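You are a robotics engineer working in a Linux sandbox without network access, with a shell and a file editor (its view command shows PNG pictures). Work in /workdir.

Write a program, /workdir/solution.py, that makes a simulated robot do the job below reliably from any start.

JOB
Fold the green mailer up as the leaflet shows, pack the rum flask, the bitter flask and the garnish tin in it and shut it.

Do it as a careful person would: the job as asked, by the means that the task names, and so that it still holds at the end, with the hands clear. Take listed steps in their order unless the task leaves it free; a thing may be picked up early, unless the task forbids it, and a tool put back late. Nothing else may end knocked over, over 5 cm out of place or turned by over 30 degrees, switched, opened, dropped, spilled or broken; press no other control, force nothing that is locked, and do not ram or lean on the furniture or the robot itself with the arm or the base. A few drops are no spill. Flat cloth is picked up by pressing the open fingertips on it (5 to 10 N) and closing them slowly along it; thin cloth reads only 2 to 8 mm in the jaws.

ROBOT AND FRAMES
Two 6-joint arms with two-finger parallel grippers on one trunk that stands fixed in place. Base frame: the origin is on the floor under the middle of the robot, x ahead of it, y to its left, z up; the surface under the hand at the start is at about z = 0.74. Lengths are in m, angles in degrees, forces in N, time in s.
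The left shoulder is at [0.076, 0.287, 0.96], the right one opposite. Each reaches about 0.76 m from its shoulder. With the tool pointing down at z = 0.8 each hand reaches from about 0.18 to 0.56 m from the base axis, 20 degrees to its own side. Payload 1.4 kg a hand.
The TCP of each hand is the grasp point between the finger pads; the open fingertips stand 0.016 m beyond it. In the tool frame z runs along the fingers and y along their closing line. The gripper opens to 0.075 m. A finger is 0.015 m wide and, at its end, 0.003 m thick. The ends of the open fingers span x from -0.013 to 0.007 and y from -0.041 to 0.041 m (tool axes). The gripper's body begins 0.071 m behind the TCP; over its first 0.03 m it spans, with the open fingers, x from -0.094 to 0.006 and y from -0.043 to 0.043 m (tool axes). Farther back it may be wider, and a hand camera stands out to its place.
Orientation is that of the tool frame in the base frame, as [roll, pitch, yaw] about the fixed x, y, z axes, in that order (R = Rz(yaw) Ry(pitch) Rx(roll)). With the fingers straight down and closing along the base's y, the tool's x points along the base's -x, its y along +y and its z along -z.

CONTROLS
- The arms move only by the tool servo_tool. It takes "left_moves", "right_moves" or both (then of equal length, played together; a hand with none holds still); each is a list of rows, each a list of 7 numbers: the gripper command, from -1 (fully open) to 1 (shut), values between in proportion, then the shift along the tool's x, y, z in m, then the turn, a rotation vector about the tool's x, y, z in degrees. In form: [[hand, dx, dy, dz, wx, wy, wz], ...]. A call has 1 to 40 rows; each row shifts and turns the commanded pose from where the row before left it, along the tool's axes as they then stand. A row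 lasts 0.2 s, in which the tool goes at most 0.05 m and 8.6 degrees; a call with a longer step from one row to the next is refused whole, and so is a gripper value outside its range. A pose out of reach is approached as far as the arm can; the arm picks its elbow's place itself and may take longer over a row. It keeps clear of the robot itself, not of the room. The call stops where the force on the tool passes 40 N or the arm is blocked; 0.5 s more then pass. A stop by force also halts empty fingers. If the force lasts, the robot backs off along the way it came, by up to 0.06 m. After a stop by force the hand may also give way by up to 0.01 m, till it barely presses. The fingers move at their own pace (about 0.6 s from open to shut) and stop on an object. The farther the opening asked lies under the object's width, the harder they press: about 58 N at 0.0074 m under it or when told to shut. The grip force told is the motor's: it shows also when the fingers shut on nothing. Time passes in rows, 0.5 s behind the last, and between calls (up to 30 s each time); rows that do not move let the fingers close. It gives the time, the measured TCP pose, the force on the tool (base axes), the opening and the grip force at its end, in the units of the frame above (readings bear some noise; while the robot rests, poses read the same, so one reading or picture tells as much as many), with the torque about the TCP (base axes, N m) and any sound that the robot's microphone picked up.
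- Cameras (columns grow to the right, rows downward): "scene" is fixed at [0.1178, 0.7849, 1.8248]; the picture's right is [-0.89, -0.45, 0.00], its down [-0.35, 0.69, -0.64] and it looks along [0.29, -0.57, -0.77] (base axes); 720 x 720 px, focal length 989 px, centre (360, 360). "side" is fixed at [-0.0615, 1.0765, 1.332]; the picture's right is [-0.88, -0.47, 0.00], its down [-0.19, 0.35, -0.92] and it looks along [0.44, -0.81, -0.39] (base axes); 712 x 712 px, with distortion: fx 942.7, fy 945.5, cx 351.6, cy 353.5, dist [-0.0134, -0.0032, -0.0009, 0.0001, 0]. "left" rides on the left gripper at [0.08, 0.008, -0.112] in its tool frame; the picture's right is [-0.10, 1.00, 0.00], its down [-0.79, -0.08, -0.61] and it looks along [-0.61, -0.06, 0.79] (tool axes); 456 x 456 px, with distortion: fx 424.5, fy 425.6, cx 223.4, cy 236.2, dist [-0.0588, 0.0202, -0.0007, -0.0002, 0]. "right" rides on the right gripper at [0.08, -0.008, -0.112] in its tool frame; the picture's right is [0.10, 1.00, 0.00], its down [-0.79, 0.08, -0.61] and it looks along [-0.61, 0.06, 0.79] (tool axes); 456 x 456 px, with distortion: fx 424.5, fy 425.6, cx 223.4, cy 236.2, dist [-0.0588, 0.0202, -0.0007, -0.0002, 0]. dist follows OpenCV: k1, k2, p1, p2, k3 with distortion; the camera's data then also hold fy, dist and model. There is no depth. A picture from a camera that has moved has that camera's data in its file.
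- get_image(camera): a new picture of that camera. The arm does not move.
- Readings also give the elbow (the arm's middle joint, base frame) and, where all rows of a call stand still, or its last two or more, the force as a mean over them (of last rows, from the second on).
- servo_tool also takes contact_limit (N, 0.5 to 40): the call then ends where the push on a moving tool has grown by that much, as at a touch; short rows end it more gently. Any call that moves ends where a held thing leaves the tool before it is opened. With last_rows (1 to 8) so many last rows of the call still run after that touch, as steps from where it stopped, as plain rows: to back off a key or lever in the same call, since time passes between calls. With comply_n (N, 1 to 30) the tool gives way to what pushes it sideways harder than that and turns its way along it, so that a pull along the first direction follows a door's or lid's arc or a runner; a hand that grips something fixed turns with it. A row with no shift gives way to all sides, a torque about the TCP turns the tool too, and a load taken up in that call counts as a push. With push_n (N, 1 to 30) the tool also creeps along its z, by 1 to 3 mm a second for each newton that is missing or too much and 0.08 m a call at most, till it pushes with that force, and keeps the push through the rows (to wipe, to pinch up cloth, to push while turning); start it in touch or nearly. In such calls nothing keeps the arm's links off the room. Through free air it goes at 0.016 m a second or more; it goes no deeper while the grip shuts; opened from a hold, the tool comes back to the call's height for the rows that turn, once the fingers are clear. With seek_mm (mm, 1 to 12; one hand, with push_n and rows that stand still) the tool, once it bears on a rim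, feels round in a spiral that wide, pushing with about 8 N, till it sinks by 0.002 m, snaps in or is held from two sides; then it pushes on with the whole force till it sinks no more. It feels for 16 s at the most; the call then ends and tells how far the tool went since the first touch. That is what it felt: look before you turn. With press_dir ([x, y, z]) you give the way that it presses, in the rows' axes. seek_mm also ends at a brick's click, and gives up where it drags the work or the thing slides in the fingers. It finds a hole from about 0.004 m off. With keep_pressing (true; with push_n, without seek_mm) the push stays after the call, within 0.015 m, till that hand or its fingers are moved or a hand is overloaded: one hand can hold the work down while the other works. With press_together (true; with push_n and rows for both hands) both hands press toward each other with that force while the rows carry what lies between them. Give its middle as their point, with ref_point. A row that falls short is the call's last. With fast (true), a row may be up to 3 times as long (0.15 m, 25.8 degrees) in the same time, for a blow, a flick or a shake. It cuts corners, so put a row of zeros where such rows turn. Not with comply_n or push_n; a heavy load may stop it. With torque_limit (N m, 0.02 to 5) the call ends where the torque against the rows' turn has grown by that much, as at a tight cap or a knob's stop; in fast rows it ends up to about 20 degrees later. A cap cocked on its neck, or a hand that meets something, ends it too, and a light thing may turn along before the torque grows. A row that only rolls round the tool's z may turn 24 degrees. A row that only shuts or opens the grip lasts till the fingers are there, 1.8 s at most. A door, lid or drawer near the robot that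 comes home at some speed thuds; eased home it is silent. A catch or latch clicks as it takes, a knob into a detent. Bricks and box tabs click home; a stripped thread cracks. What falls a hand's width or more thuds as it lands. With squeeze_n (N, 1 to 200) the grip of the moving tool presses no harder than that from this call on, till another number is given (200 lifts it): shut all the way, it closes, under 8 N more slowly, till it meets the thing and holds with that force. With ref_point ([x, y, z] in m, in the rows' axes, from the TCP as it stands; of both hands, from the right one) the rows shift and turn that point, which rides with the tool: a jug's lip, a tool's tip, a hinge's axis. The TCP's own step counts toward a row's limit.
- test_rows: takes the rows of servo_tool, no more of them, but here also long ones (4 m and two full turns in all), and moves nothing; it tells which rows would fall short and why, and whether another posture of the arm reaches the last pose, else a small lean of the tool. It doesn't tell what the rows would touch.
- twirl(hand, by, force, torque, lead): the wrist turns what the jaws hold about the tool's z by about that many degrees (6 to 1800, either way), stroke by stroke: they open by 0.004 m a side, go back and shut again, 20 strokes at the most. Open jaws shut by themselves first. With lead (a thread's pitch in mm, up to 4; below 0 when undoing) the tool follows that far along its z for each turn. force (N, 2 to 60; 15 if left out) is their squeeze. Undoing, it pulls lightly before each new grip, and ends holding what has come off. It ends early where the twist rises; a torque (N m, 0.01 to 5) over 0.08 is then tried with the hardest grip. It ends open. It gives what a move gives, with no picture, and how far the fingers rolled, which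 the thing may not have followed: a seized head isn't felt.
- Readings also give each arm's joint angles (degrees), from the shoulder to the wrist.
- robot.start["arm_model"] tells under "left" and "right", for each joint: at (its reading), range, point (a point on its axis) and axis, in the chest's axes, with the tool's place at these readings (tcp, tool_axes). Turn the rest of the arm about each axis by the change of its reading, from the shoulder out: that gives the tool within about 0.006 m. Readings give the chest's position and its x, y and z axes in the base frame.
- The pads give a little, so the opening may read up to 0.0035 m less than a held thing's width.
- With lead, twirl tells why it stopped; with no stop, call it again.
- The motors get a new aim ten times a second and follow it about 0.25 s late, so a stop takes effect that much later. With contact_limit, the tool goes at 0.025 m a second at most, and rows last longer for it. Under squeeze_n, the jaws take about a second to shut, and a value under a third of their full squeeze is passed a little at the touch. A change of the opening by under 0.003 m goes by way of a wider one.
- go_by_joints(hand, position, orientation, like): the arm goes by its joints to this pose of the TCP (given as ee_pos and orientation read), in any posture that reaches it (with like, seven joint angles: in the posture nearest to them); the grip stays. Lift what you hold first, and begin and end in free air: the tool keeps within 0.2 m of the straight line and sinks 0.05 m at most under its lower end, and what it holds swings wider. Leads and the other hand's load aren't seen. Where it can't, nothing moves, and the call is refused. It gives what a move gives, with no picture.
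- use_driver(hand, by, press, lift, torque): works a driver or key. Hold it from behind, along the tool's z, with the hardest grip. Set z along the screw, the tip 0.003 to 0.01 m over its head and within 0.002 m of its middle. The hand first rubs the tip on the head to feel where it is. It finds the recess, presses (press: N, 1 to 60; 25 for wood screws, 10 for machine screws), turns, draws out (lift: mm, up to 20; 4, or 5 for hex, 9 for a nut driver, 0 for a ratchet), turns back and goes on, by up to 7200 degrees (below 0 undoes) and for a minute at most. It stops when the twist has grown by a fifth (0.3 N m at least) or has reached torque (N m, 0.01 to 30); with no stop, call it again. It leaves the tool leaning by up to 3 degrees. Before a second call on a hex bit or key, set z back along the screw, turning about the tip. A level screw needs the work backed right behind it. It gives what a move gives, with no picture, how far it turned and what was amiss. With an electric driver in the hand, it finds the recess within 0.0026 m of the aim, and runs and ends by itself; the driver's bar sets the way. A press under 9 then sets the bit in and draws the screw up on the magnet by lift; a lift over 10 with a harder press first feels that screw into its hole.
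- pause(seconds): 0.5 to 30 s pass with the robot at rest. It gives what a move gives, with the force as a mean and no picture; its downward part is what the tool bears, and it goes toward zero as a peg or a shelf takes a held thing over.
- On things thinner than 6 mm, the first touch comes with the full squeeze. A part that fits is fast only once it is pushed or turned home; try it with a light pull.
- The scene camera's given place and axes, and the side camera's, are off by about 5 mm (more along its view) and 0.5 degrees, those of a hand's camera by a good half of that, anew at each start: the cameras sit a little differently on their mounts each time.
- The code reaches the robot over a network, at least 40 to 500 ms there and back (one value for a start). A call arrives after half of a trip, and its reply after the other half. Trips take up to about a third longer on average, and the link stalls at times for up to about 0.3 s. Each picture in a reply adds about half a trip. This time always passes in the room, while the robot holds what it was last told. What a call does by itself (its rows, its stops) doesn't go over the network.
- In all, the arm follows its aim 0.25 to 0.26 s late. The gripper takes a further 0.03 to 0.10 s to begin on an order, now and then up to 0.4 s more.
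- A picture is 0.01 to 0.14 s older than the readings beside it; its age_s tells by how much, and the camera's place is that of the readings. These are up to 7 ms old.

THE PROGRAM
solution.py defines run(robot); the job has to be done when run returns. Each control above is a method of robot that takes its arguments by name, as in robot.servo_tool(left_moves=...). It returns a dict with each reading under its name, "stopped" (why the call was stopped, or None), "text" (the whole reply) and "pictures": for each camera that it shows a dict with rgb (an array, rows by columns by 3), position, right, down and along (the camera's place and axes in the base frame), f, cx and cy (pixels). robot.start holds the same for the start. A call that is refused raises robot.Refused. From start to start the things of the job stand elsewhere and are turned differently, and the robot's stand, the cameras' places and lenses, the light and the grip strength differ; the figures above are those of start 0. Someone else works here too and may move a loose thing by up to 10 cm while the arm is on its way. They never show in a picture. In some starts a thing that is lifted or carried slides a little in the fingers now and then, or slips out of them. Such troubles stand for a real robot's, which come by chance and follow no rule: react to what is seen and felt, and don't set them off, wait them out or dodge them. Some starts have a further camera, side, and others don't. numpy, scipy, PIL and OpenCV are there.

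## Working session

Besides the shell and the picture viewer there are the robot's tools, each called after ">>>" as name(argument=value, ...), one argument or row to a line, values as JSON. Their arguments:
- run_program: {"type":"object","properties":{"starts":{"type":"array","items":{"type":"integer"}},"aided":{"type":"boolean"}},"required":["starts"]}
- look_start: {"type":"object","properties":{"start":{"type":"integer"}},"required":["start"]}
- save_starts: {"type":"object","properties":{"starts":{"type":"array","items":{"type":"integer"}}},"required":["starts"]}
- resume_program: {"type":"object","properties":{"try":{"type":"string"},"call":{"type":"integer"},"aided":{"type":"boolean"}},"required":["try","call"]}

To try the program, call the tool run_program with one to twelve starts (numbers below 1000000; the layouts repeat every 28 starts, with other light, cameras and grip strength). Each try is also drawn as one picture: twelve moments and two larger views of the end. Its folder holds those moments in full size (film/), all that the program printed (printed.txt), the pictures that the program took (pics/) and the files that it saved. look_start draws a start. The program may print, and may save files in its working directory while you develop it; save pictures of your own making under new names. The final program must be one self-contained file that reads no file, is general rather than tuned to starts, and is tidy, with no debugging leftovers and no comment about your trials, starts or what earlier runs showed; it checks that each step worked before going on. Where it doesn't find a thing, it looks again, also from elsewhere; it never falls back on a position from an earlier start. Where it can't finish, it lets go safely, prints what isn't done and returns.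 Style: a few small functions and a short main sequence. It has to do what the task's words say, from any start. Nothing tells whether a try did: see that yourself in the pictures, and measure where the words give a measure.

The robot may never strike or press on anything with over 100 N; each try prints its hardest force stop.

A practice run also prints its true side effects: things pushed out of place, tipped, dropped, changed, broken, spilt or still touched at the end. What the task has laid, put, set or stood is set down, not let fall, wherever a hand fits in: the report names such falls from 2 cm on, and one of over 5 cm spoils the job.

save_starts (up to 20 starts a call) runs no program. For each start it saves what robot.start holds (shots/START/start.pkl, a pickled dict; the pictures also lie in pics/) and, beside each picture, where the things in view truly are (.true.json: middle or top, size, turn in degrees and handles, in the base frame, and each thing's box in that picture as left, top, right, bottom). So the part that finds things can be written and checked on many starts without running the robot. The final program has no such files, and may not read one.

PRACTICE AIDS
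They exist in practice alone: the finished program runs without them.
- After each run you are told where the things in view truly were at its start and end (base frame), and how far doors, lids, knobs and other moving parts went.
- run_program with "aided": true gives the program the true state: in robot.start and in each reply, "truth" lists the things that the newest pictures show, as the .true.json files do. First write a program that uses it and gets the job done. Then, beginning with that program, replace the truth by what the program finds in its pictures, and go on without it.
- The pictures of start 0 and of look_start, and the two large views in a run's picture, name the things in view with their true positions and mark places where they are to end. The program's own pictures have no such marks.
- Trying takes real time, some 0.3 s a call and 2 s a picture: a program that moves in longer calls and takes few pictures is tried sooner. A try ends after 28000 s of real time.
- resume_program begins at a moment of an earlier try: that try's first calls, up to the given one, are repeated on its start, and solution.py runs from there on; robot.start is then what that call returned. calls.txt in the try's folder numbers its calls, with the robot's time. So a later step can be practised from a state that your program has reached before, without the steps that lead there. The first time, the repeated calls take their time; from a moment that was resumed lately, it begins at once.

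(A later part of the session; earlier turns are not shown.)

View /tmp/leaf.png

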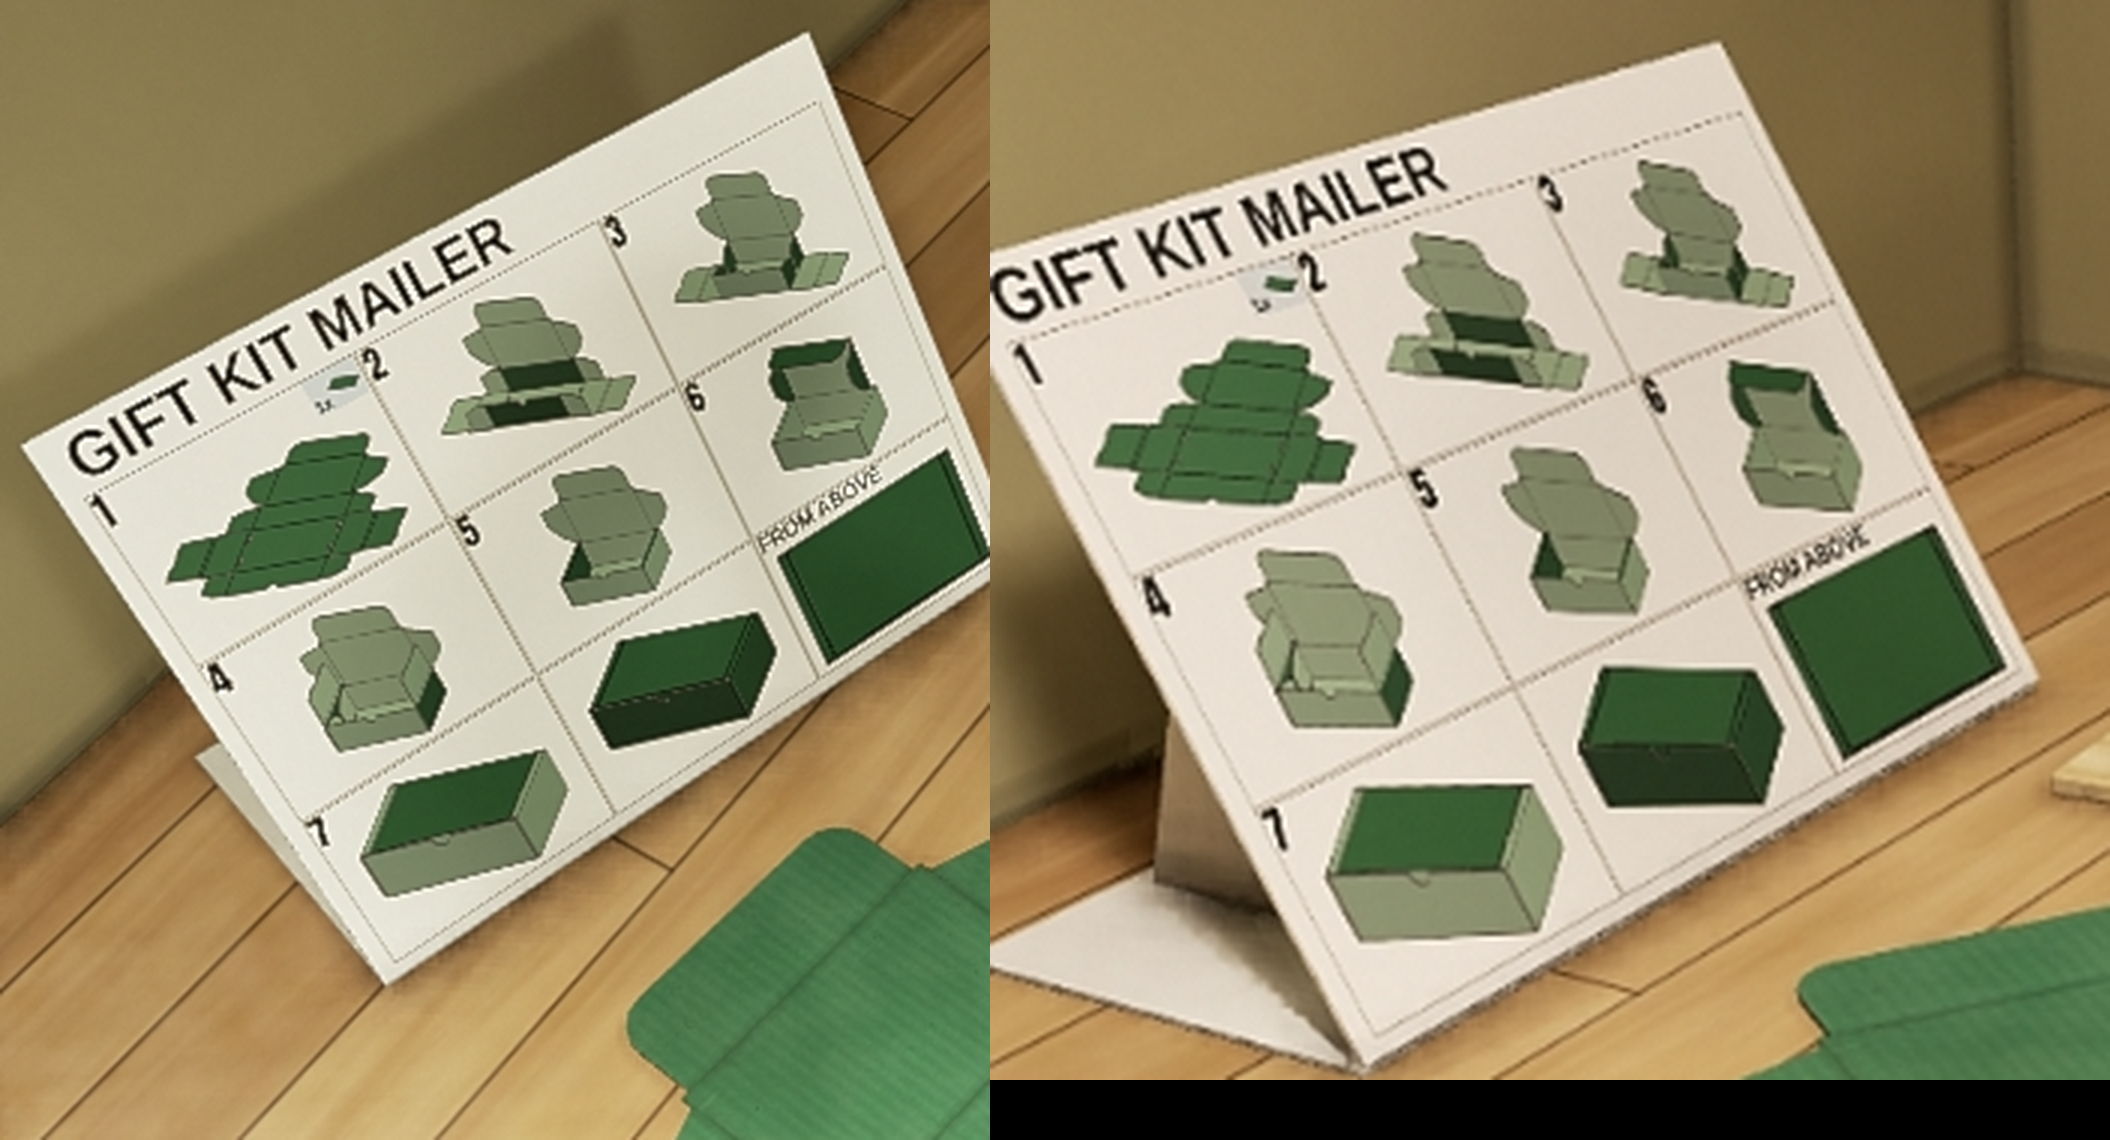

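```bash
cd /workdir; cat > /tmp/geo.py <<'E'
import json,glob,numpy as np
acc={}
for s in range(28):
    th={}
    for f in glob.glob(f'shots/{s}/pics/*.true.json'):
        for t in json.load(open(f))['things']: th[t['name']]=t
    m=th['green mailer']; a=np.radians(m['yaw']); R=np.array([[np.cos(a),-np.sin(a),0],[np.sin(a),np.cos(a),0],[0,0,1]]); c=np.array(m['centre'])
    for n,t in th.items():
        if 'mailer' not in n: continue
        for k in ('centre','pivot','top','handles','axis'):
            if k in t:
                p=np.array(t[k]).reshape(-1,3)[0]
                acc.setdefault((n,k),[]).append(R.T@(p-(c if k!='axis' else 0)))
        if 'shut_open' in t: acc.setdefault((n,'so'),[]).append(np.array(t['shut_open']+[t['now']])/1000)
for k in sorted(acc):
    v=np.array(acc[k])*1000; print(k,len(v),v.mean(0).round(1),v.std(0).round(1))
E
python3 /tmp/geo.py
cat > /workdir/viz.py <<'E'
import numpy as np,cv2,json,pickle,glob
def project(cam,P):
    P=np.asarray(P,float); d=P-np.asarray(cam['position'])
    x=d@np.asarray(cam['right']);y=d@np.asarray(cam['down']);z=d@np.asarray(cam['along'])
    x=x/z;y=y/z
    if cam.get('dist') is not None:
        k1,k2,p1,p2,k3=cam['dist'];r2=x*x+y*y;g=1+k1*r2+k2*r2*r2+k3*r2**3
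        x,y=x*g+2*p1*x*y+p2*(r2+2*x*x),y*g+p1*(r2+2*y*y)+2*p2*x*y
    return np.stack([cam['f']*x+cam['cx'],cam.get('fy',cam['f'])*y+cam['cy']],-1)
def rectify(cam,c,yaw,z,xr,yr,res):
    a=np.radians(yaw);X,Y=np.meshgrid(np.arange(xr[0],xr[1],res),np.arange(yr[1],yr[0],-res))
    P=np.stack([c[0]+X*np.cos(a)-Y*np.sin(a),c[1]+X*np.sin(a)+Y*np.cos(a),X*0+z],-1)
    uv=project(cam,P).astype(np.float32)
    return cv2.remap(cam['rgb'],uv[...,0]-.5,uv[...,1]-.5,cv2.INTER_CUBIC)
def truth(s):
    th={}
    for f in glob.glob(f'/workdir/shots/{s}/pics/*.true.json'):
        for t in json.load(open(f))['things']: th[t['name']]=t
    return th
def start(s): return pickle.load(open(f'/workdir/shots/{s}/start.pkl','rb'))
E
python3 -c "
from viz import *
ims=[]
for s in (15,25):
    m=truth(s)['green mailer'];c=start(s)['pictures']['scene']
    ims.append(rectify(c,m['centre'],m['yaw'],0.743,(-.25,.25),(-.15,.32),.0005))
cv2.imwrite('/tmp/r.png',np.hstack(ims)[...,::-1])
"
```

```text
('green mailer', 'centre') 28 [0. 0. 0.] [0. 0. 0.]
('green mailer back wall', 'axis') 28 [1.e+03 3.e-01 0.e+00] [2.9 7.  0. ]
('green mailer back wall', 'centre') 28 [ 0.1 88.1  0. ] [0.8 0.4 0. ]
('green mailer back wall', 'pivot') 28 [ 0.1 56.5  0. ] [0.6 0.4 0. ]
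('green mailer back wall', 'so') 28 [90.  0.  0.] [0. 0. 0.]
('green mailer front wall', 'axis') 25 [-1.0001e+03 -1.0000e-01  0.0000e+00] [3.  7.3 0. ]
('green mailer front wall', 'centre') 25 [  0.1 -87.7   0. ] [0.5 0.4 0. ]
('green mailer front wall', 'pivot') 25 [  0.1 -56.5   0. ] [0.4 0.5 0. ]
('green mailer front wall', 'so') 25 [90.  0.  0.] [0. 0. 0.]
('green mailer inside', 'top') 28 [0.2 3.9 2. ] [0.4 0.4 0. ]
('green mailer left back ear', 'axis') 13 [5.0000e-01 1.0001e+03 0.0000e+00] [6.7 2.9 0. ]
('green mailer left back ear', 'centre') 13 [-119.8   86.5    0. ] [0.7 0.8 0. ]
('green mailer left back ear', 'handles') 13 [-139.5   82.8    0. ] [0.6 0.7 0. ]
('green mailer left back ear', 'pivot') 13 [-94.9  88.7   0. ] [0.7 0.5 0. ]
('green mailer left back ear', 'so') 13 [90.  0.  0.] [0. 0. 0.]
('green mailer left front ear', 'axis') 25 [-1.0000e-01  1.0001e+03  0.0000e+00] [7.3 3.  0. ]
('green mailer left front ear', 'centre') 25 [-119.9  -86.7    0. ] [0.6 0.8 0. ]
('green mailer left front ear', 'handles') 25 [-139.3  -82.8    0. ] [0.4 0.9 0. ]
('green mailer left front ear', 'pivot') 25 [-94.8 -88.9   0. ] [0.6 0.7 0. ]
('green mailer left front ear', 'so') 25 [90.  0.  0.] [0. 0. 0.]
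('green mailer left inner wall', 'axis') 12 [-3.000e-01  9.992e+02  0.000e+00] [7.7 2.6 0. ]
('green mailer left inner wall', 'centre') 12 [-198.9    0.     0. ] [0.4 1.2 0. ]
('green mailer left inner wall', 'handles') 12 [-2.224e+02 -2.000e-01  0.000e+00] [0.2 1.3 0. ]
('green mailer left inner wall', 'pivot') 12 [-1.679e+02  1.000e-01  0.000e+00] [0.4 1.  0. ]
('green mailer left inner wall', 'so') 12 [90.  0.  0.] [0. 0. 0.]
('green mailer left lid wing', 'axis') 8 [ -1.7 999.6   0. ] [6.2 2.7 0. ]
('green mailer left lid wing', 'centre') 8 [-110.9  174.6    0. ] [1.1 0.7 0. ]
('green mailer left lid wing', 'handles') 8 [-133.6  186.     0. ] [1.2 0.7 0. ]
('green mailer left lid wing', 'pivot') 8 [-87.4 172.9   0. ] [1.1 0.5 0. ]
('green mailer left lid wing', 'so') 8 [90.  0.  0.] [0. 0. 0.]
('green mailer left outer wall', 'axis') 24 [   0.  1000.2    0. ] [7.4 3.  0. ]
('green mailer left outer wall', 'centre') 24 [-1.299e+02 -1.000e-01  0.000e+00] [0.3 0.9 0. ]
('green mailer left outer wall', 'pivot') 24 [-98.2  -0.    0. ] [0.4 0.7 0. ]
('green mailer left outer wall', 'so') 24 [90.  0.  0.] [0. 0. 0.]
('green mailer left wall top', 'axis') 16 [ -1.2 999.7   0. ] [7.6 3.1 0. ]
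('green mailer left wall top', 'centre') 16 [-164.8   -0.2    0. ] [0.5 1.1 0. ]
('green mailer left wall top', 'pivot') 16 [-161.4   -0.2    0. ] [0.3 1.  0. ]
('green mailer left wall top', 'so') 16 [90.  0.  0.] [0. 0. 0.]
('green mailer lid', 'axis') 11 [999.8   1.5   0. ] [2.5 6.8 0. ]
('green mailer lid', 'centre') 11 [ -0.4 174.5   0. ] [1.1 0.5 0. ]
('green mailer lid', 'pivot') 11 [ -0.3 119.5   0. ] [0.9 0.5 0. ]
('green mailer lid', 'so') 11 [90.  0.  0.] [0. 0. 0.]
('green mailer right back ear', 'axis') 19 [ 6.0000e-01 -1.0003e+03  0.0000e+00] [6.4 2.9 0. ]
('green mailer right back ear', 'centre') 19 [119.8  86.7   0. ] [0.8 0.5 0. ]
('green mailer right back ear', 'handles') 19 [139.2  83.    0. ] [0.8 0.8 0. ]
('green mailer right back ear', 'pivot') 19 [94.8 88.9  0. ] [0.7 0.5 0. ]
('green mailer right back ear', 'so') 19 [90.  0.  0.] [0. 0. 0.]
('green mailer right front ear', 'axis') 25 [ 5.0000e-01 -1.0001e+03  0.0000e+00] [7.2 3.  0. ]
('green mailer right front ear', 'centre') 25 [120.1 -86.6   0. ] [0.6 0.7 0. ]
('green mailer right front ear', 'handles') 25 [139.4 -82.7   0. ] [0.5 0.9 0. ]
('green mailer right front ear', 'pivot') 25 [ 95.1 -88.6   0. ] [0.6 0.6 0. ]
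('green mailer right front ear', 'so') 25 [90.  0.  0.] [0. 0. 0.]
('green mailer right inner wall', 'axis') 23 [ 1.e-01 -1.e+03  0.e+00] [6.9 2.9 0. ]
('green mailer right inner wall', 'centre') 23 [199.  -0.   0.] [0.5 1.2 0. ]
('green mailer right inner wall', 'handles') 23 [ 2.225e+02 -1.000e-01  0.000e+00] [0.4 1.3 0. ]
('green mailer right inner wall', 'pivot') 23 [168.1  -0.    0. ] [0.4 0.9 0. ]
('green mailer right inner wall', 'so') 23 [90.  0.  0.] [0. 0. 0.]
('green mailer right lid wing', 'axis') 13 [   -1.4 -1000.1     0. ] [5.9 2.6 0. ]
('green mailer right lid wing', 'centre') 13 [110.3 174.8   0. ] [1.2 0.7 0. ]
('green mailer right lid wing', 'handles') 13 [133.2 186.1   0. ] [1.2 0.8 0. ]
('green mailer right lid wing', 'pivot') 13 [ 87.  172.7   0. ] [1.2 0.6 0. ]
('green mailer right lid wing', 'so') 13 [90.  0.  0.] [0. 0. 0.]
('green mailer right outer wall', 'axis') 25 [ 3.0000e-01 -1.0003e+03  0.0000e+00] [6.9 2.9 0. ]
('green mailer right outer wall', 'centre') 25 [130.   0.   0.] [0.5 0.8 0. ]
('green mailer right outer wall', 'pivot') 25 [98.3 -0.   0. ] [0.3 0.7 0. ]
('green mailer right outer wall', 'so') 25 [90.  0.  0.] [0. 0. 0.]
('green mailer right wall top', 'axis') 22 [ 5.000e-01 -9.999e+02  0.000e+00] [6.7 2.9 0. ]
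('green mailer right wall top', 'centre') 22 [164.8   0.    0. ] [0.4 0.8 0. ]
('green mailer right wall top', 'pivot') 22 [161.2   0.    0. ] [0.5 0.9 0. ]
('green mailer right wall top', 'so') 22 [90.  0.  0.] [0. 0. 0.]
('green mailer tuck flap', 'axis') 5 [ 9.987e+02 -6.000e-01  0.000e+00] [1.6 4.6 0. ]
('green mailer tuck flap', 'centre') 5 [ -0.7 257.2   0. ] [1.9 0.5 0. ]
('green mailer tuck flap', 'handles') 5 [ -0.6 277.3   0. ] [1.7 0.5 0. ]
('green mailer tuck flap', 'pivot') 5 [ -0.6 229.1   0. ] [1.2 0.4 0. ]
('green mailer tuck flap', 'so') 5 [90.  0.  0.] [0. 0. 0.]
```

View /tmp/r.png

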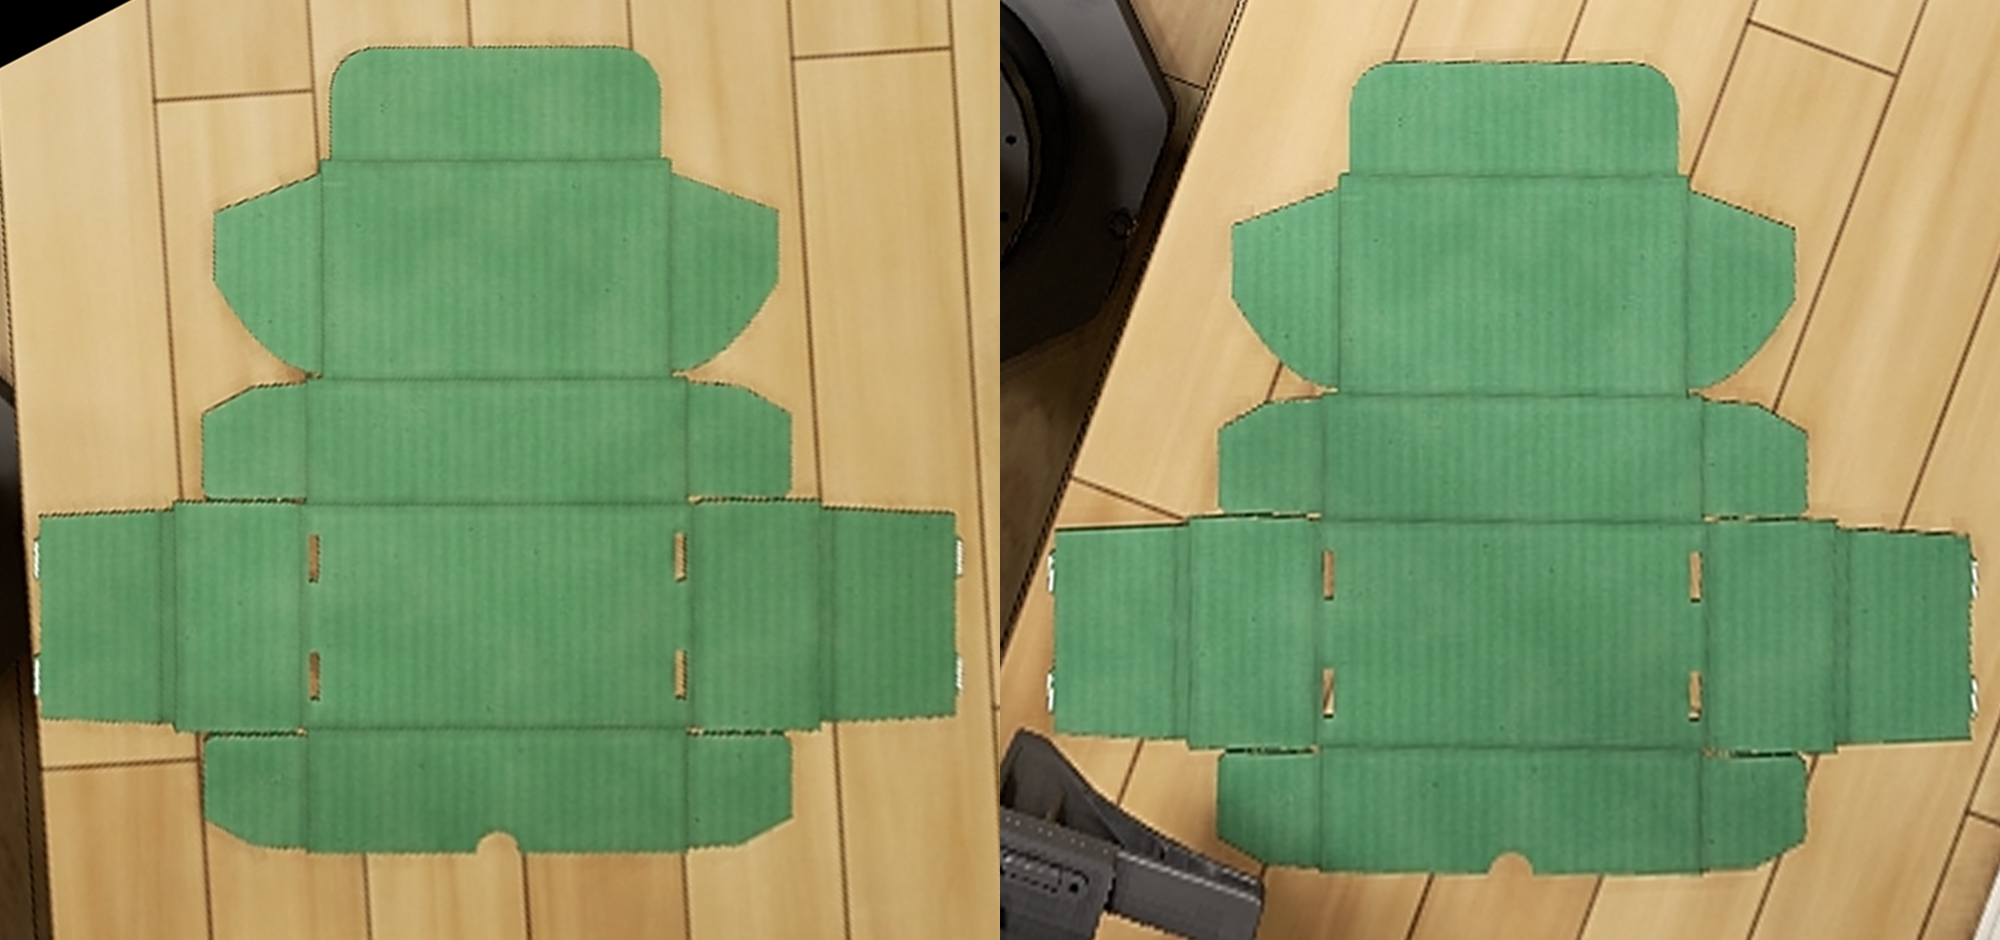

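```bash
cd /workdir; cat > solution.py <<'E'
import numpy as np, time, pickle
def run(robot):
    print(dir(robot))
    print(robot.start.keys())
    print(robot.start.get('truth'))
    def show(r):
        print({k:v for k,v in r.items() if k not in('pictures','text','truth','arm_model')}, list(r.get('pictures',{})), 'truth' in r)
    t=time.time()
    r=robot.servo_tool(left_moves=[[1,0,0,0,0,0,0]]*3); print(r['text']); show(r); print(time.time()-t)
    for i in range(3):
        r=robot.servo_tool(left_moves=[[1,0,0,0,0,0,0]]*2); print(r['left_ee_pos'],r['left_orientation'],r['clock'],time.time()-t)
    for i in range(4):
        r=robot.servo_tool(left_moves=[[1,-0.03,0,0.02,0,0,0]]*1); print(r['left_ee_pos'],r['left_orientation'],r['left_wrist_force'],r['clock'],time.time()-t)
    for i in range(4):
        r=robot.servo_tool(left_moves=[[1,0.03,0,-0.02,0,0,0]]*1); print(r['left_ee_pos'],r['left_orientation'],r['left_wrist_force'],r['clock'],time.time()-t)
    for i in range(6):
        r=robot.servo_tool(left_moves=[[1,0.0,0.002,0,0,0,0]]*1); print(r['left_ee_pos'],r['left_orientation'],r['left_wrist_force'],r['clock'],time.time()-t)
    r=robot.pause(seconds=1); show(r)
    r=robot.get_image(camera='left'); print(r['text']); show(r); print(time.time()-t)
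    r=robot.get_image(camera='side');print(time.time()-t)
    r=robot.test_rows(left_moves=[[1,-0.5,0,0.1,0,0,0]]); print(r)
E
```

```text
(no output)
```

>>> run_program(
  starts=[26],
  aided=true,
)

```text
start 26: the program ran to its end; ended at 20 s after 22 calls; force stops 0; side effects: none; picture: runs/003_start26/film.png
truly, at the start (base frame, m): green mailer middle [0.434, 0.072, 0.741], turned -97.0 degrees; rum flask middle [0.603, -0.36, 0.76], turned 101.0 degrees; green mailer inside top [0.437, 0.071, 0.743], turned -97.0 degrees; bitter flask middle [0.585, -0.27, 0.76], turned 97.0 degrees; garnish tin middle [0.567, -0.18, 0.759], turned 104.0 degrees; green mailer front wall middle [0.346, 0.082, 0.741], turned to 0.0 degrees (shut 90.0, open 0.0); green mailer right front ear middle [0.334, -0.038, 0.741], turned to -0.0 degrees (shut 90.0, open 0.0); green mailer left front ear middle [0.361, 0.201, 0.741], turned to -0.0 degrees (shut 90.0, open 0.0); green mailer right outer wall middle [0.419, -0.058, 0.741], turned to -0.0 degrees (shut 90.0, open 0.0); green mailer right wall top middle [0.415, -0.092, 0.741], turned to 0.0 degrees (shut 90.0, open 0.0); green mailer right inner wall middle [0.411, -0.126, 0.741], turned to 0.0 degrees (shut 90.0, open 0.0); green mailer left outer wall middle [0.448, 0.201, 0.741], turned to -0.0 degrees (shut 90.0, open 0.0); green mailer back wall middle [0.521, 0.062, 0.741], turned to -0.0 degrees (shut 90.0, open 0.0); green mailer right back ear middle [0.506, -0.057, 0.741], turned to 0.0 degrees (shut 90.0, open 0.0); green mailer left wall top middle [0.452, 0.235, 0.741], turned to 0.0 degrees (shut 90.0, open 0.0); green mailer left inner wall middle [0.456, 0.269, 0.741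], turned to 0.0 degrees (shut 90.0, open 0.0)
truly, at the end (base frame, m): green mailer middle [0.434, 0.072, 0.741], turned -97.0 degrees; rum flask middle [0.603, -0.36, 0.76], turned 101.0 degrees; green mailer inside top [0.437, 0.071, 0.743], turned -97.0 degrees; bitter flask middle [0.585, -0.27, 0.76], turned 97.0 degrees; garnish tin middle [0.567, -0.18, 0.759], turned 104.0 degrees; green mailer front wall middle [0.346, 0.082, 0.741], turned to 0.0 degrees (shut 90.0, open 0.0); green mailer right front ear middle [0.334, -0.038, 0.741], turned to -0.0 degrees (shut 90.0, open 0.0); green mailer left front ear middle [0.361, 0.201, 0.741], turned to -0.0 degrees (shut 90.0, open 0.0); green mailer right outer wall middle [0.419, -0.058, 0.741], turned to -0.0 degrees (shut 90.0, open 0.0); green mailer right wall top middle [0.415, -0.092, 0.741], turned to 0.0 degrees (shut 90.0, open 0.0); green mailer left outer wall middle [0.448, 0.201, 0.741], turned to -0.0 degrees (shut 90.0, open 0.0); green mailer right inner wall middle [0.411, -0.126, 0.741], turned to 0.0 degrees (shut 90.0, open 0.0); green mailer back wall middle [0.521, 0.062, 0.741], turned to -0.0 degrees (shut 90.0, open 0.0); green mailer left wall top middle [0.452, 0.235, 0.741], turned to 0.0 degrees (shut 90.0, open 0.0); green mailer right back ear middle [0.506, -0.057, 0.741], turned to 0.0 degrees (shut 90.0, open 0.0); green mailer left inner wall middle [0.456, 0.269, 0.741], turned to 0.0 degrees (shut 90.0, open 0.0)
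truly, parts that move: green mailer front wall turns from 90 (shut) to 0 (open) degrees: 0 at the start, 0 to 0 on the way, 0 at the end; green mailer right front ear turns from 90 (shut) to 0 (open) degrees: -0 at the start, -0 to -0 on the way, -0 at the end; green mailer left front ear turns from 90 (shut) to 0 (open) degrees: -0 at the start, -0 to -0 on the way, -0 at the end; green mailer right outer wall turns from 90 (shut) to 0 (open) degrees: -0 at the start, -0 to -0 on the way, -0 at the end; green mailer right wall top turns from 90 (shut) to 0 (open) degrees: 0 at the start, 0 to 0 on the way, 0 at the end; green mailer right inner wall turns from 90 (shut) to 0 (open) degrees: 0 at the start, 0 to 0 on the way, 0 at the end; green mailer left outer wall turns from 90 (shut) to 0 (open) degrees: -0 at the start, -0 to -0 on the way, -0 at the end; green mailer back wall turns from 90 (shut) to 0 (open) degrees: -0 at the start, -0 to -0 on the way, -0 at the end
.02], 'yaw': 97.0, 'tilt': 0, 'foot_top_z': [0.75, 0.77]}, {'name': 'garnish tin', 'centre': [0.567, -0.18, 0.759], 'size': [0.048, 0.085, 0.018], 'yaw': 104.0, 'tilt': 0, 'foot_top_z': [0.75, 0.768]}, {'name': 'green mailer front wall', 'centre': [0.346, 0.082, 0.741], 'moves': 'turns', 'axis': [0.11, 0.99, 0.0], 'pivot': [0.377, 0.078, 0.741], 'now': 0.0, 'shut_open': [90.0, 0.0]}, {'name': 'green mailer right front ear', 'centre': [0.334, -0.038, 0.741], 'handles': [[0.335, -0.057, 0.741]], 'moves': 'turns', 'axis': [-0.99, 0.11, 0.0], 'pivot': [0.335, -0.013, 0.741], 'now': -0.0, 'shut_open': [90.0, 0.0]}, {'name': 'green mailer left front ear', 'centre': [0.361, 0.201, 0.741], 'handles': [[0.367, 0.22, 0.741]], 'moves': 'turns', 'axis': [0.99, -0.11, 0.0], 'pivot': [0.356, 0.176, 0.741], 'now':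 -0.0, 'shut_open': [90.0, 0.0]}, {'name': 'green mailer right outer wall', 'centre': [0.419, -0.058, 0.741], 'moves': 'turns', 'axis': [-0.99, 0.11, 0.0], 'pivot': [0.422, -0.026, 0.741], 'now': -0.0, 'shut_open': [90.0, 0.0]}, {'name': 'green mailer right wall top', 'centre': [0.415, -0.092, 0.741], 'moves': 'turns', 'axis': [-0.99, 0.11, 0.0], 'pivot': [0.415, -0.089, 0.741], 'now': 0.0, 'shut_open': [90.0, 0.0]}, {'name': 'green mailer left outer wall', 'centre': [0.448, 0.201, 0.741], 'moves': 'turns', 'axis': [0.99, -0.11, 0.0], 'pivot': [0.445, 0.169, 0.741], 'now': -0.0, 'shut_open': [90.0, 0.0]}, {'name': 'green mailer right inner wall', 'centre': [0.411, -0.126, 0.741], 'handles': [[0.408, -0.149, 0.741]], 'moves': 'turns', 'axis': [-0.99, 0.11, 0.0], 'pivot': [0.414, -0.095, 0.741], 'now': 0.0, 'shut_open': [90.0, 0.0]}, {'name': 'green mailer back wall', 'centre': [0.521, 0.062, 0.741], 'moves': 'turns', 'axis': [-0.11, -0.99, 0.0], 'pivot': [0.49, 0.065, 0.741], 'now': -0.0, 'shut_open': [90.0, 0.0]}, {'name': 'green mailer left wall top', 'centre': [0.452, 0.235, 0.741], 'moves': 'turns', 'axis': [0.99, -0.11, 0.0], 'pivot': [0.452, 0.232, 0.741], 'now': 0.0, 'shut_open': [90.0, 0.0]}, {'name': 'green mailer right back ear', 'centre': [0.506, -0.057, 0.741], 'handles': [[0.5, -0.076, 0.741]], 'moves': 'turns', 'axis': [-0.99, 0.11, 0.0], 'pivot': [0.511, -0.033, 0.741], 'now': 0.0, 'shut_open': [90.0, 0.0]}, {'name': 'green mailer left inner wall', 'centre': [0.456, 0.269, 0.741], 'handles': [[0.459, 0.293, 0.741]], 'moves': 'turns', 'axis': [0.99, -0.11, 0.0], 'pivot': [0.453, 0.239, 0.741], 'now': 0.0, 'shut_open': [90.0, 0.0]}], 'pictures': {}}
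```

```bash
cd /workdir; ls -R runs/003_start26; cut -c1-900 runs/003_start26/printed.txt; cat runs/003_start26/calls.txt
```

```text
runs/003_start26:
calls.txt
film
film.png
pics
printed.txt
solution.py

runs/003_start26/film:
00_0s.png
01_0s.png
02_5s.png
03_5s.png
04_5s.png
05_10s.png
06_10s.png
07_16s.png
08_16s.png
09_16s.png
10_20s.png
11_20s.png

runs/003_start26/pics:
000_left.json
000_left.png
000_right.json
000_right.png
000_scene.json
000_scene.png
000_side.json
000_side.png
023_left.json
023_left.png
024_side.json
024_side.png
['Refused', '__class__', '__delattr__', '__dict__', '__dir__', '__doc__', '__eq__', '__firstlineno__', '__format__', '__ge__', '__getattr__', '__getattribute__', '__getstate__', '__gt__', '__hash__', '__init__', '__init_subclass__', '__le__', '__lt__', '__module__', '__ne__', '__new__', '__reduce__', '__reduce_ex__', '__repr__', '__setattr__', '__sizeof__', '__static_attributes__', '__str__', '__subclasshook__', '__weakref__', '_answer', '_n', 'start']
dict_keys(['stopped', 'text', 'clock', 'left_ee_pos', 'left_orientation', 'left_wrist_force', 'left_torque', 'left_gripper_width', 'left_finger_force', 'left_joint angles', 'left_elbow', 'right_ee_pos', 'right_orientation', 'right_wrist_force', 'right_torque', 'right_gripper_width', 'right_finger_force', 'right_joint angles', 'right_elbow', 'chest position', 'chest axes', 'truth', 'pictures', 'arm_model'])
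[{'name': 'green mailer', 'centre': [0.434, 0.072, 0.741], 'size': [0.196, 0.113, 0.003], 'yaw': -97.0, 'tilt': 0, 'foot_top_z': [0.74, 0.743]}, {'name': 'rum flask', 'centre': [0.603, -0.36, 0.76], 'size': [0.042, 0.088, 0.02], 'yaw': 101.0, 'tilt': 0, 'foot_top_z': [0.75, 0.77]}, {'name': 'green mailer inside', 'top': [0.437, 0.071, 0.743], 'size': [0.152, 0.086], 'yaw': -97.0}, {'name': 'bitter flask', 'centre': [0.585, -0.27, 0.76], 'size': [0.042, 0.088, 0.02], 'yaw': 97.0, 'tilt': 0, 'foot_top_z': [0.75, 0.77]}, {'name': 'garnish tin', 'centre': [0.567, -0.18, 0.759], 'size': [0.048, 0.085, 0.018], 'yaw': 104.0, 'tilt': 0, 'foot_top_z': [0.75, 0.768]}, {'name': 'green mailer front wall', 'centre': [0.346, 0.082, 0.741], 'moves': 'turns', 'axis': [0.11, 0.99, 0.0], 'pivot': [0.377, 0.078, 0.741], 'now': 0.0, 'shut_open': [90.0, 0.0]}, {'name': 'green mailer right front ear', 'centre
clock: 1.7
left_ee_pos: [0.2685, 0.0468, 0.9871]
left_orientation: [-179.6, -0.1, 179.7]
left_wrist_force: [0.1, -0.6, 0.8]
left_mean force: [0.32, -0.57, 0.13]
left_torque: [0.0, 0.01, 0.0]
left_gripper_width: 0.0
left_finger_force: 41.1
left_joint angles: [45.0, 18.8, 0.0, 80.9, 80.0, 89.7, 44.7]
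left_elbow: [0.1348, 0.2242, 1.2125]
right_ee_pos: [0.28, -0.573, 0.9534]
right_orientation: [-179.4, -0.1, 179.8]
right_wrist_force: [-0.4, -0.3, 0.3]
right_mean force: [-0.4, -0.04, 0.0]
right_torque: [-0.01, -0.01, -0.01]
right_gripper_width: 0.0749
right_finger_force: 0.2
right_joint angles: [-45.8, 23.8, 0.0, 81.8, 74.1, 90.5, -45.6]
right_elbow: [0.1455, -0.3909, 1.1995]
left joints allow a turn about the tool's z of: [170.0, -70.0]
chest position: [0.0, -0.0, 0.9599]
chest axes: [[1.0, 0.0, 0.0], [0.0, 1.0, 0.0], [0.0, 0.0, 1.0]]
{'stopped': None, 'clock': 1.7, 'left_ee_pos': [0.2685, 0.0468, 0.9871], 'left_orientation': [-179.6, -0.1, 179.7], 'left_wrist_force': [0.1, -0.6, 0.8], 'left_mean force': [0.32, -0.57, 0.13], 'left_torque': [0.0, 0.01, 0.0], 'left_gripper_width': 0.0, 'left_finger_force': 41.1, 'left_joint angles': [45.0, 18.8, 0.0, 80.9, 80.0, 89.7, 44.7], 'left_elbow': [0.1348, 0.2242, 1.2125], 'right_ee_pos': [0.28, -0.573, 0.9534], 'right_orientation': [-179.4, -0.1, 179.8], 'right_wrist_force': [-0.4, -0.3, 0.3], 'right_mean force': [-0.4, -0.04, 0.0], 'right_torque': [-0.01, -0.01, -0.01], 'right_gripper_width': 0.0749, 'right_finger_force': 0.2, 'right_joint angles': [-45.8, 23.8, 0.0, 81.8, 74.1, 90.5, -45.6], 'right_elbow': [0.1455, -0.3909, 1.1995], "left joints allow a turn about the tool's z of": [170.0, -70.0], 'chest position': [0.0, -0.0, 0.9599], 'chest axes': [[1.0, 0.0, 0.0], [0.0, 1.
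1.6019713878631592
[0.2685, 0.0468, 0.9871] [-179.6, -0.1, 179.7] 2.8 2.5502967834472656
[0.2685, 0.0468, 0.9871] [-179.6, -0.1, 179.7] 4.0 3.6064224243164062
[0.2685, 0.0468, 0.9871] [-179.6, -0.1, 179.7] 5.0 4.545618772506714
[0.299, 0.0473, 0.9678] [-179.7, 0.0, 179.9] [-3.7, 3.0, -1.6] 6.0 5.866617202758789
[0.3287, 0.0471, 0.9467] [-179.7, 0.0, 179.9] [-5.0, 3.5, -0.8] 6.8 6.597431898117065
[0.3582, 0.0468, 0.9277] [-179.7, 0.0, 179.9] [-4.7, 4.3, -1.2] 7.7 7.2498838901519775
[0.3892, 0.0463, 0.9072] [-179.7, 0.1, 179.9] [-5.4, 4.6, 0.0] 8.6 7.992608308792114
[0.3596, 0.0459, 0.9266] [-179.8, 0.0, 179.6] [6.3, -4.7, 0.9] 9.5 9.029908895492554
[0.3304, 0.0468, 0.9469] [-179.7, 0.1, 179.6] [4.2, -4.0, 0.7] 10.4 9.886651277542114
[0.3002, 0.0467, 0.967] [-179.6, 0.0, 179.6] [4.5, -2.4, 1.1] 11.3 11.333825588226318
[0.2692, 0.0473, 0.9866] [-179.6, 0.0, 179.6] [3.9, -3.7, 1.9] 12.1 12.300791025161743
[0.2691, 0.049, 0.9872] [-179.6, 0.0, 179.7] [1.9, -1.3, 1.2] 13.0 13.073299646377563
[0.2688, 0.0507, 0.9868] [-179.7, -0.1, 179.8] [2.1, -1.0, 0.7] 13.8 13.809988260269165
[0.2685, 0.0529, 0.9863] [-179.8, -0.2, 179.9] [2.4, -4.1, 1.7] 14.7 14.703604221343994
[0.2684, 0.055, 0.9865] [-179.7, -0.2, 179.9] [1.8, -2.3, 2.3] 15.6 15.613165616989136
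[0.2686, 0.0563, 0.9869] [-179.7, -0.1, 180.0] [1.2, -1.9, -0.1] 16.4 17.198750495910645
[0.2686, 0.0589, 0.9867] [-179.7, -0.1, 179.9] [1.6, -2.6, 0.5] 17.3 18.199233770370483
{'stopped': None, 'clock': 19.0, 'left_ee_pos': [0.2686, 0.059, 0.9867], 'left_orientation': [-179.7, -0.1, 179.9], 'left_wrist_force': [2.1, -1.6, -0.1], 'left_mean force': [1.7, -2.16, 0.71], 'left_torque': [0.0, 0.02, 0.04], 'left_gripper_width': 0.0, 'left_finger_force': 40.9, 'left_joint angles': [43.5, 17.0, 0.0, 83.5, 79.4, 89.7, 43.5], 'left_elbow': [0.1301, 0.233, 1.2128], 'right_ee_pos': [0.28, -0.573, 0.9534], 'right_orientation': [-179.4, -0.1, 179.8], 'right_wrist_force': [-0.6, 0.4, -0.1], 'right_mean force': [-0.3, -0.1, -0.14], 'right_torque': [-0.03, 0.0, 0.01], 'right_gripper_width': 0.0749, 'right_finger_force': 0.0, 'right_joint angles': [-45.8, 23.8, 0.0, 81.8, 74.1, 90.5, -45.6], 'right_elbow': [0.1455, -0.3909, 1.1995], 'chest position': [0.0, -0.0, 0.9599], 'chest axes': [[1.0, 0.0, 0.0], [0.0, 1.0, 0.0], [0.0, 0.0, 1.0]]} [] True
taken
{'stopped': None, 'taken': ''} ['left'] True
20.946949005126953
22.76203227043152
{'stopped': None, 'text': 'left hand would fall short: row 1 (row 1: joint 4 at its end (1 is at the shoulder); short by 0.372 m and 0.0 degrees; no clear posture reaches the last pose from here)', 'left hand would fall short': 'row 1 (row 1: joint 4 at its end (1 is at the shoulder); short by 0.372 m and 0.0 degrees; no clear posture reaches the last pose from here)', 'truth': [{'name': 'green mailer', 'centre': [0.434, 0.072, 0.741], 'size': [0.196, 0.113, 0.003], 'yaw': -97.0, 'tilt': 0, 'foot_top_z': [0.74, 0.743]}, {'name': 'rum flask', 'centre': [0.603, -0.36, 0.76], 'size': [0.042, 0.088, 0.02], 'yaw': 101.0, 'tilt': 0, 'foot_top_z': [0.75, 0.77]}, {'name':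 'green mailer inside', 'top': [0.437, 0.071, 0.743], 'size': [0.152, 0.086], 'yaw': -97.0}, {'name': 'bitter flask', 'centre': [0.585, -0.27, 0.76], 'size': [0.042, 0.088, 0.02], 'yaw': 97.0, 'tilt': 0, 'foot_top_z': [0.75, 0.7
1 1.7 s servo_tool
2 2.8 s servo_tool
3 4.0 s servo_tool
4 5.0 s servo_tool
5 6.0 s servo_tool
6 6.8 s servo_tool
7 7.7 s servo_tool
8 8.6 s servo_tool
9 9.5 s servo_tool
10 10.4 s servo_tool
11 11.3 s servo_tool
12 12.1 s servo_tool
13 13.0 s servo_tool
14 13.8 s servo_tool
15 14.7 s servo_tool
16 15.6 s servo_tool
17 16.4 s servo_tool
18 17.3 s servo_tool
19 19.0 s pause
20 19.1 s get_image
21 19.4 s get_image
22 19.6 s test_rows
```

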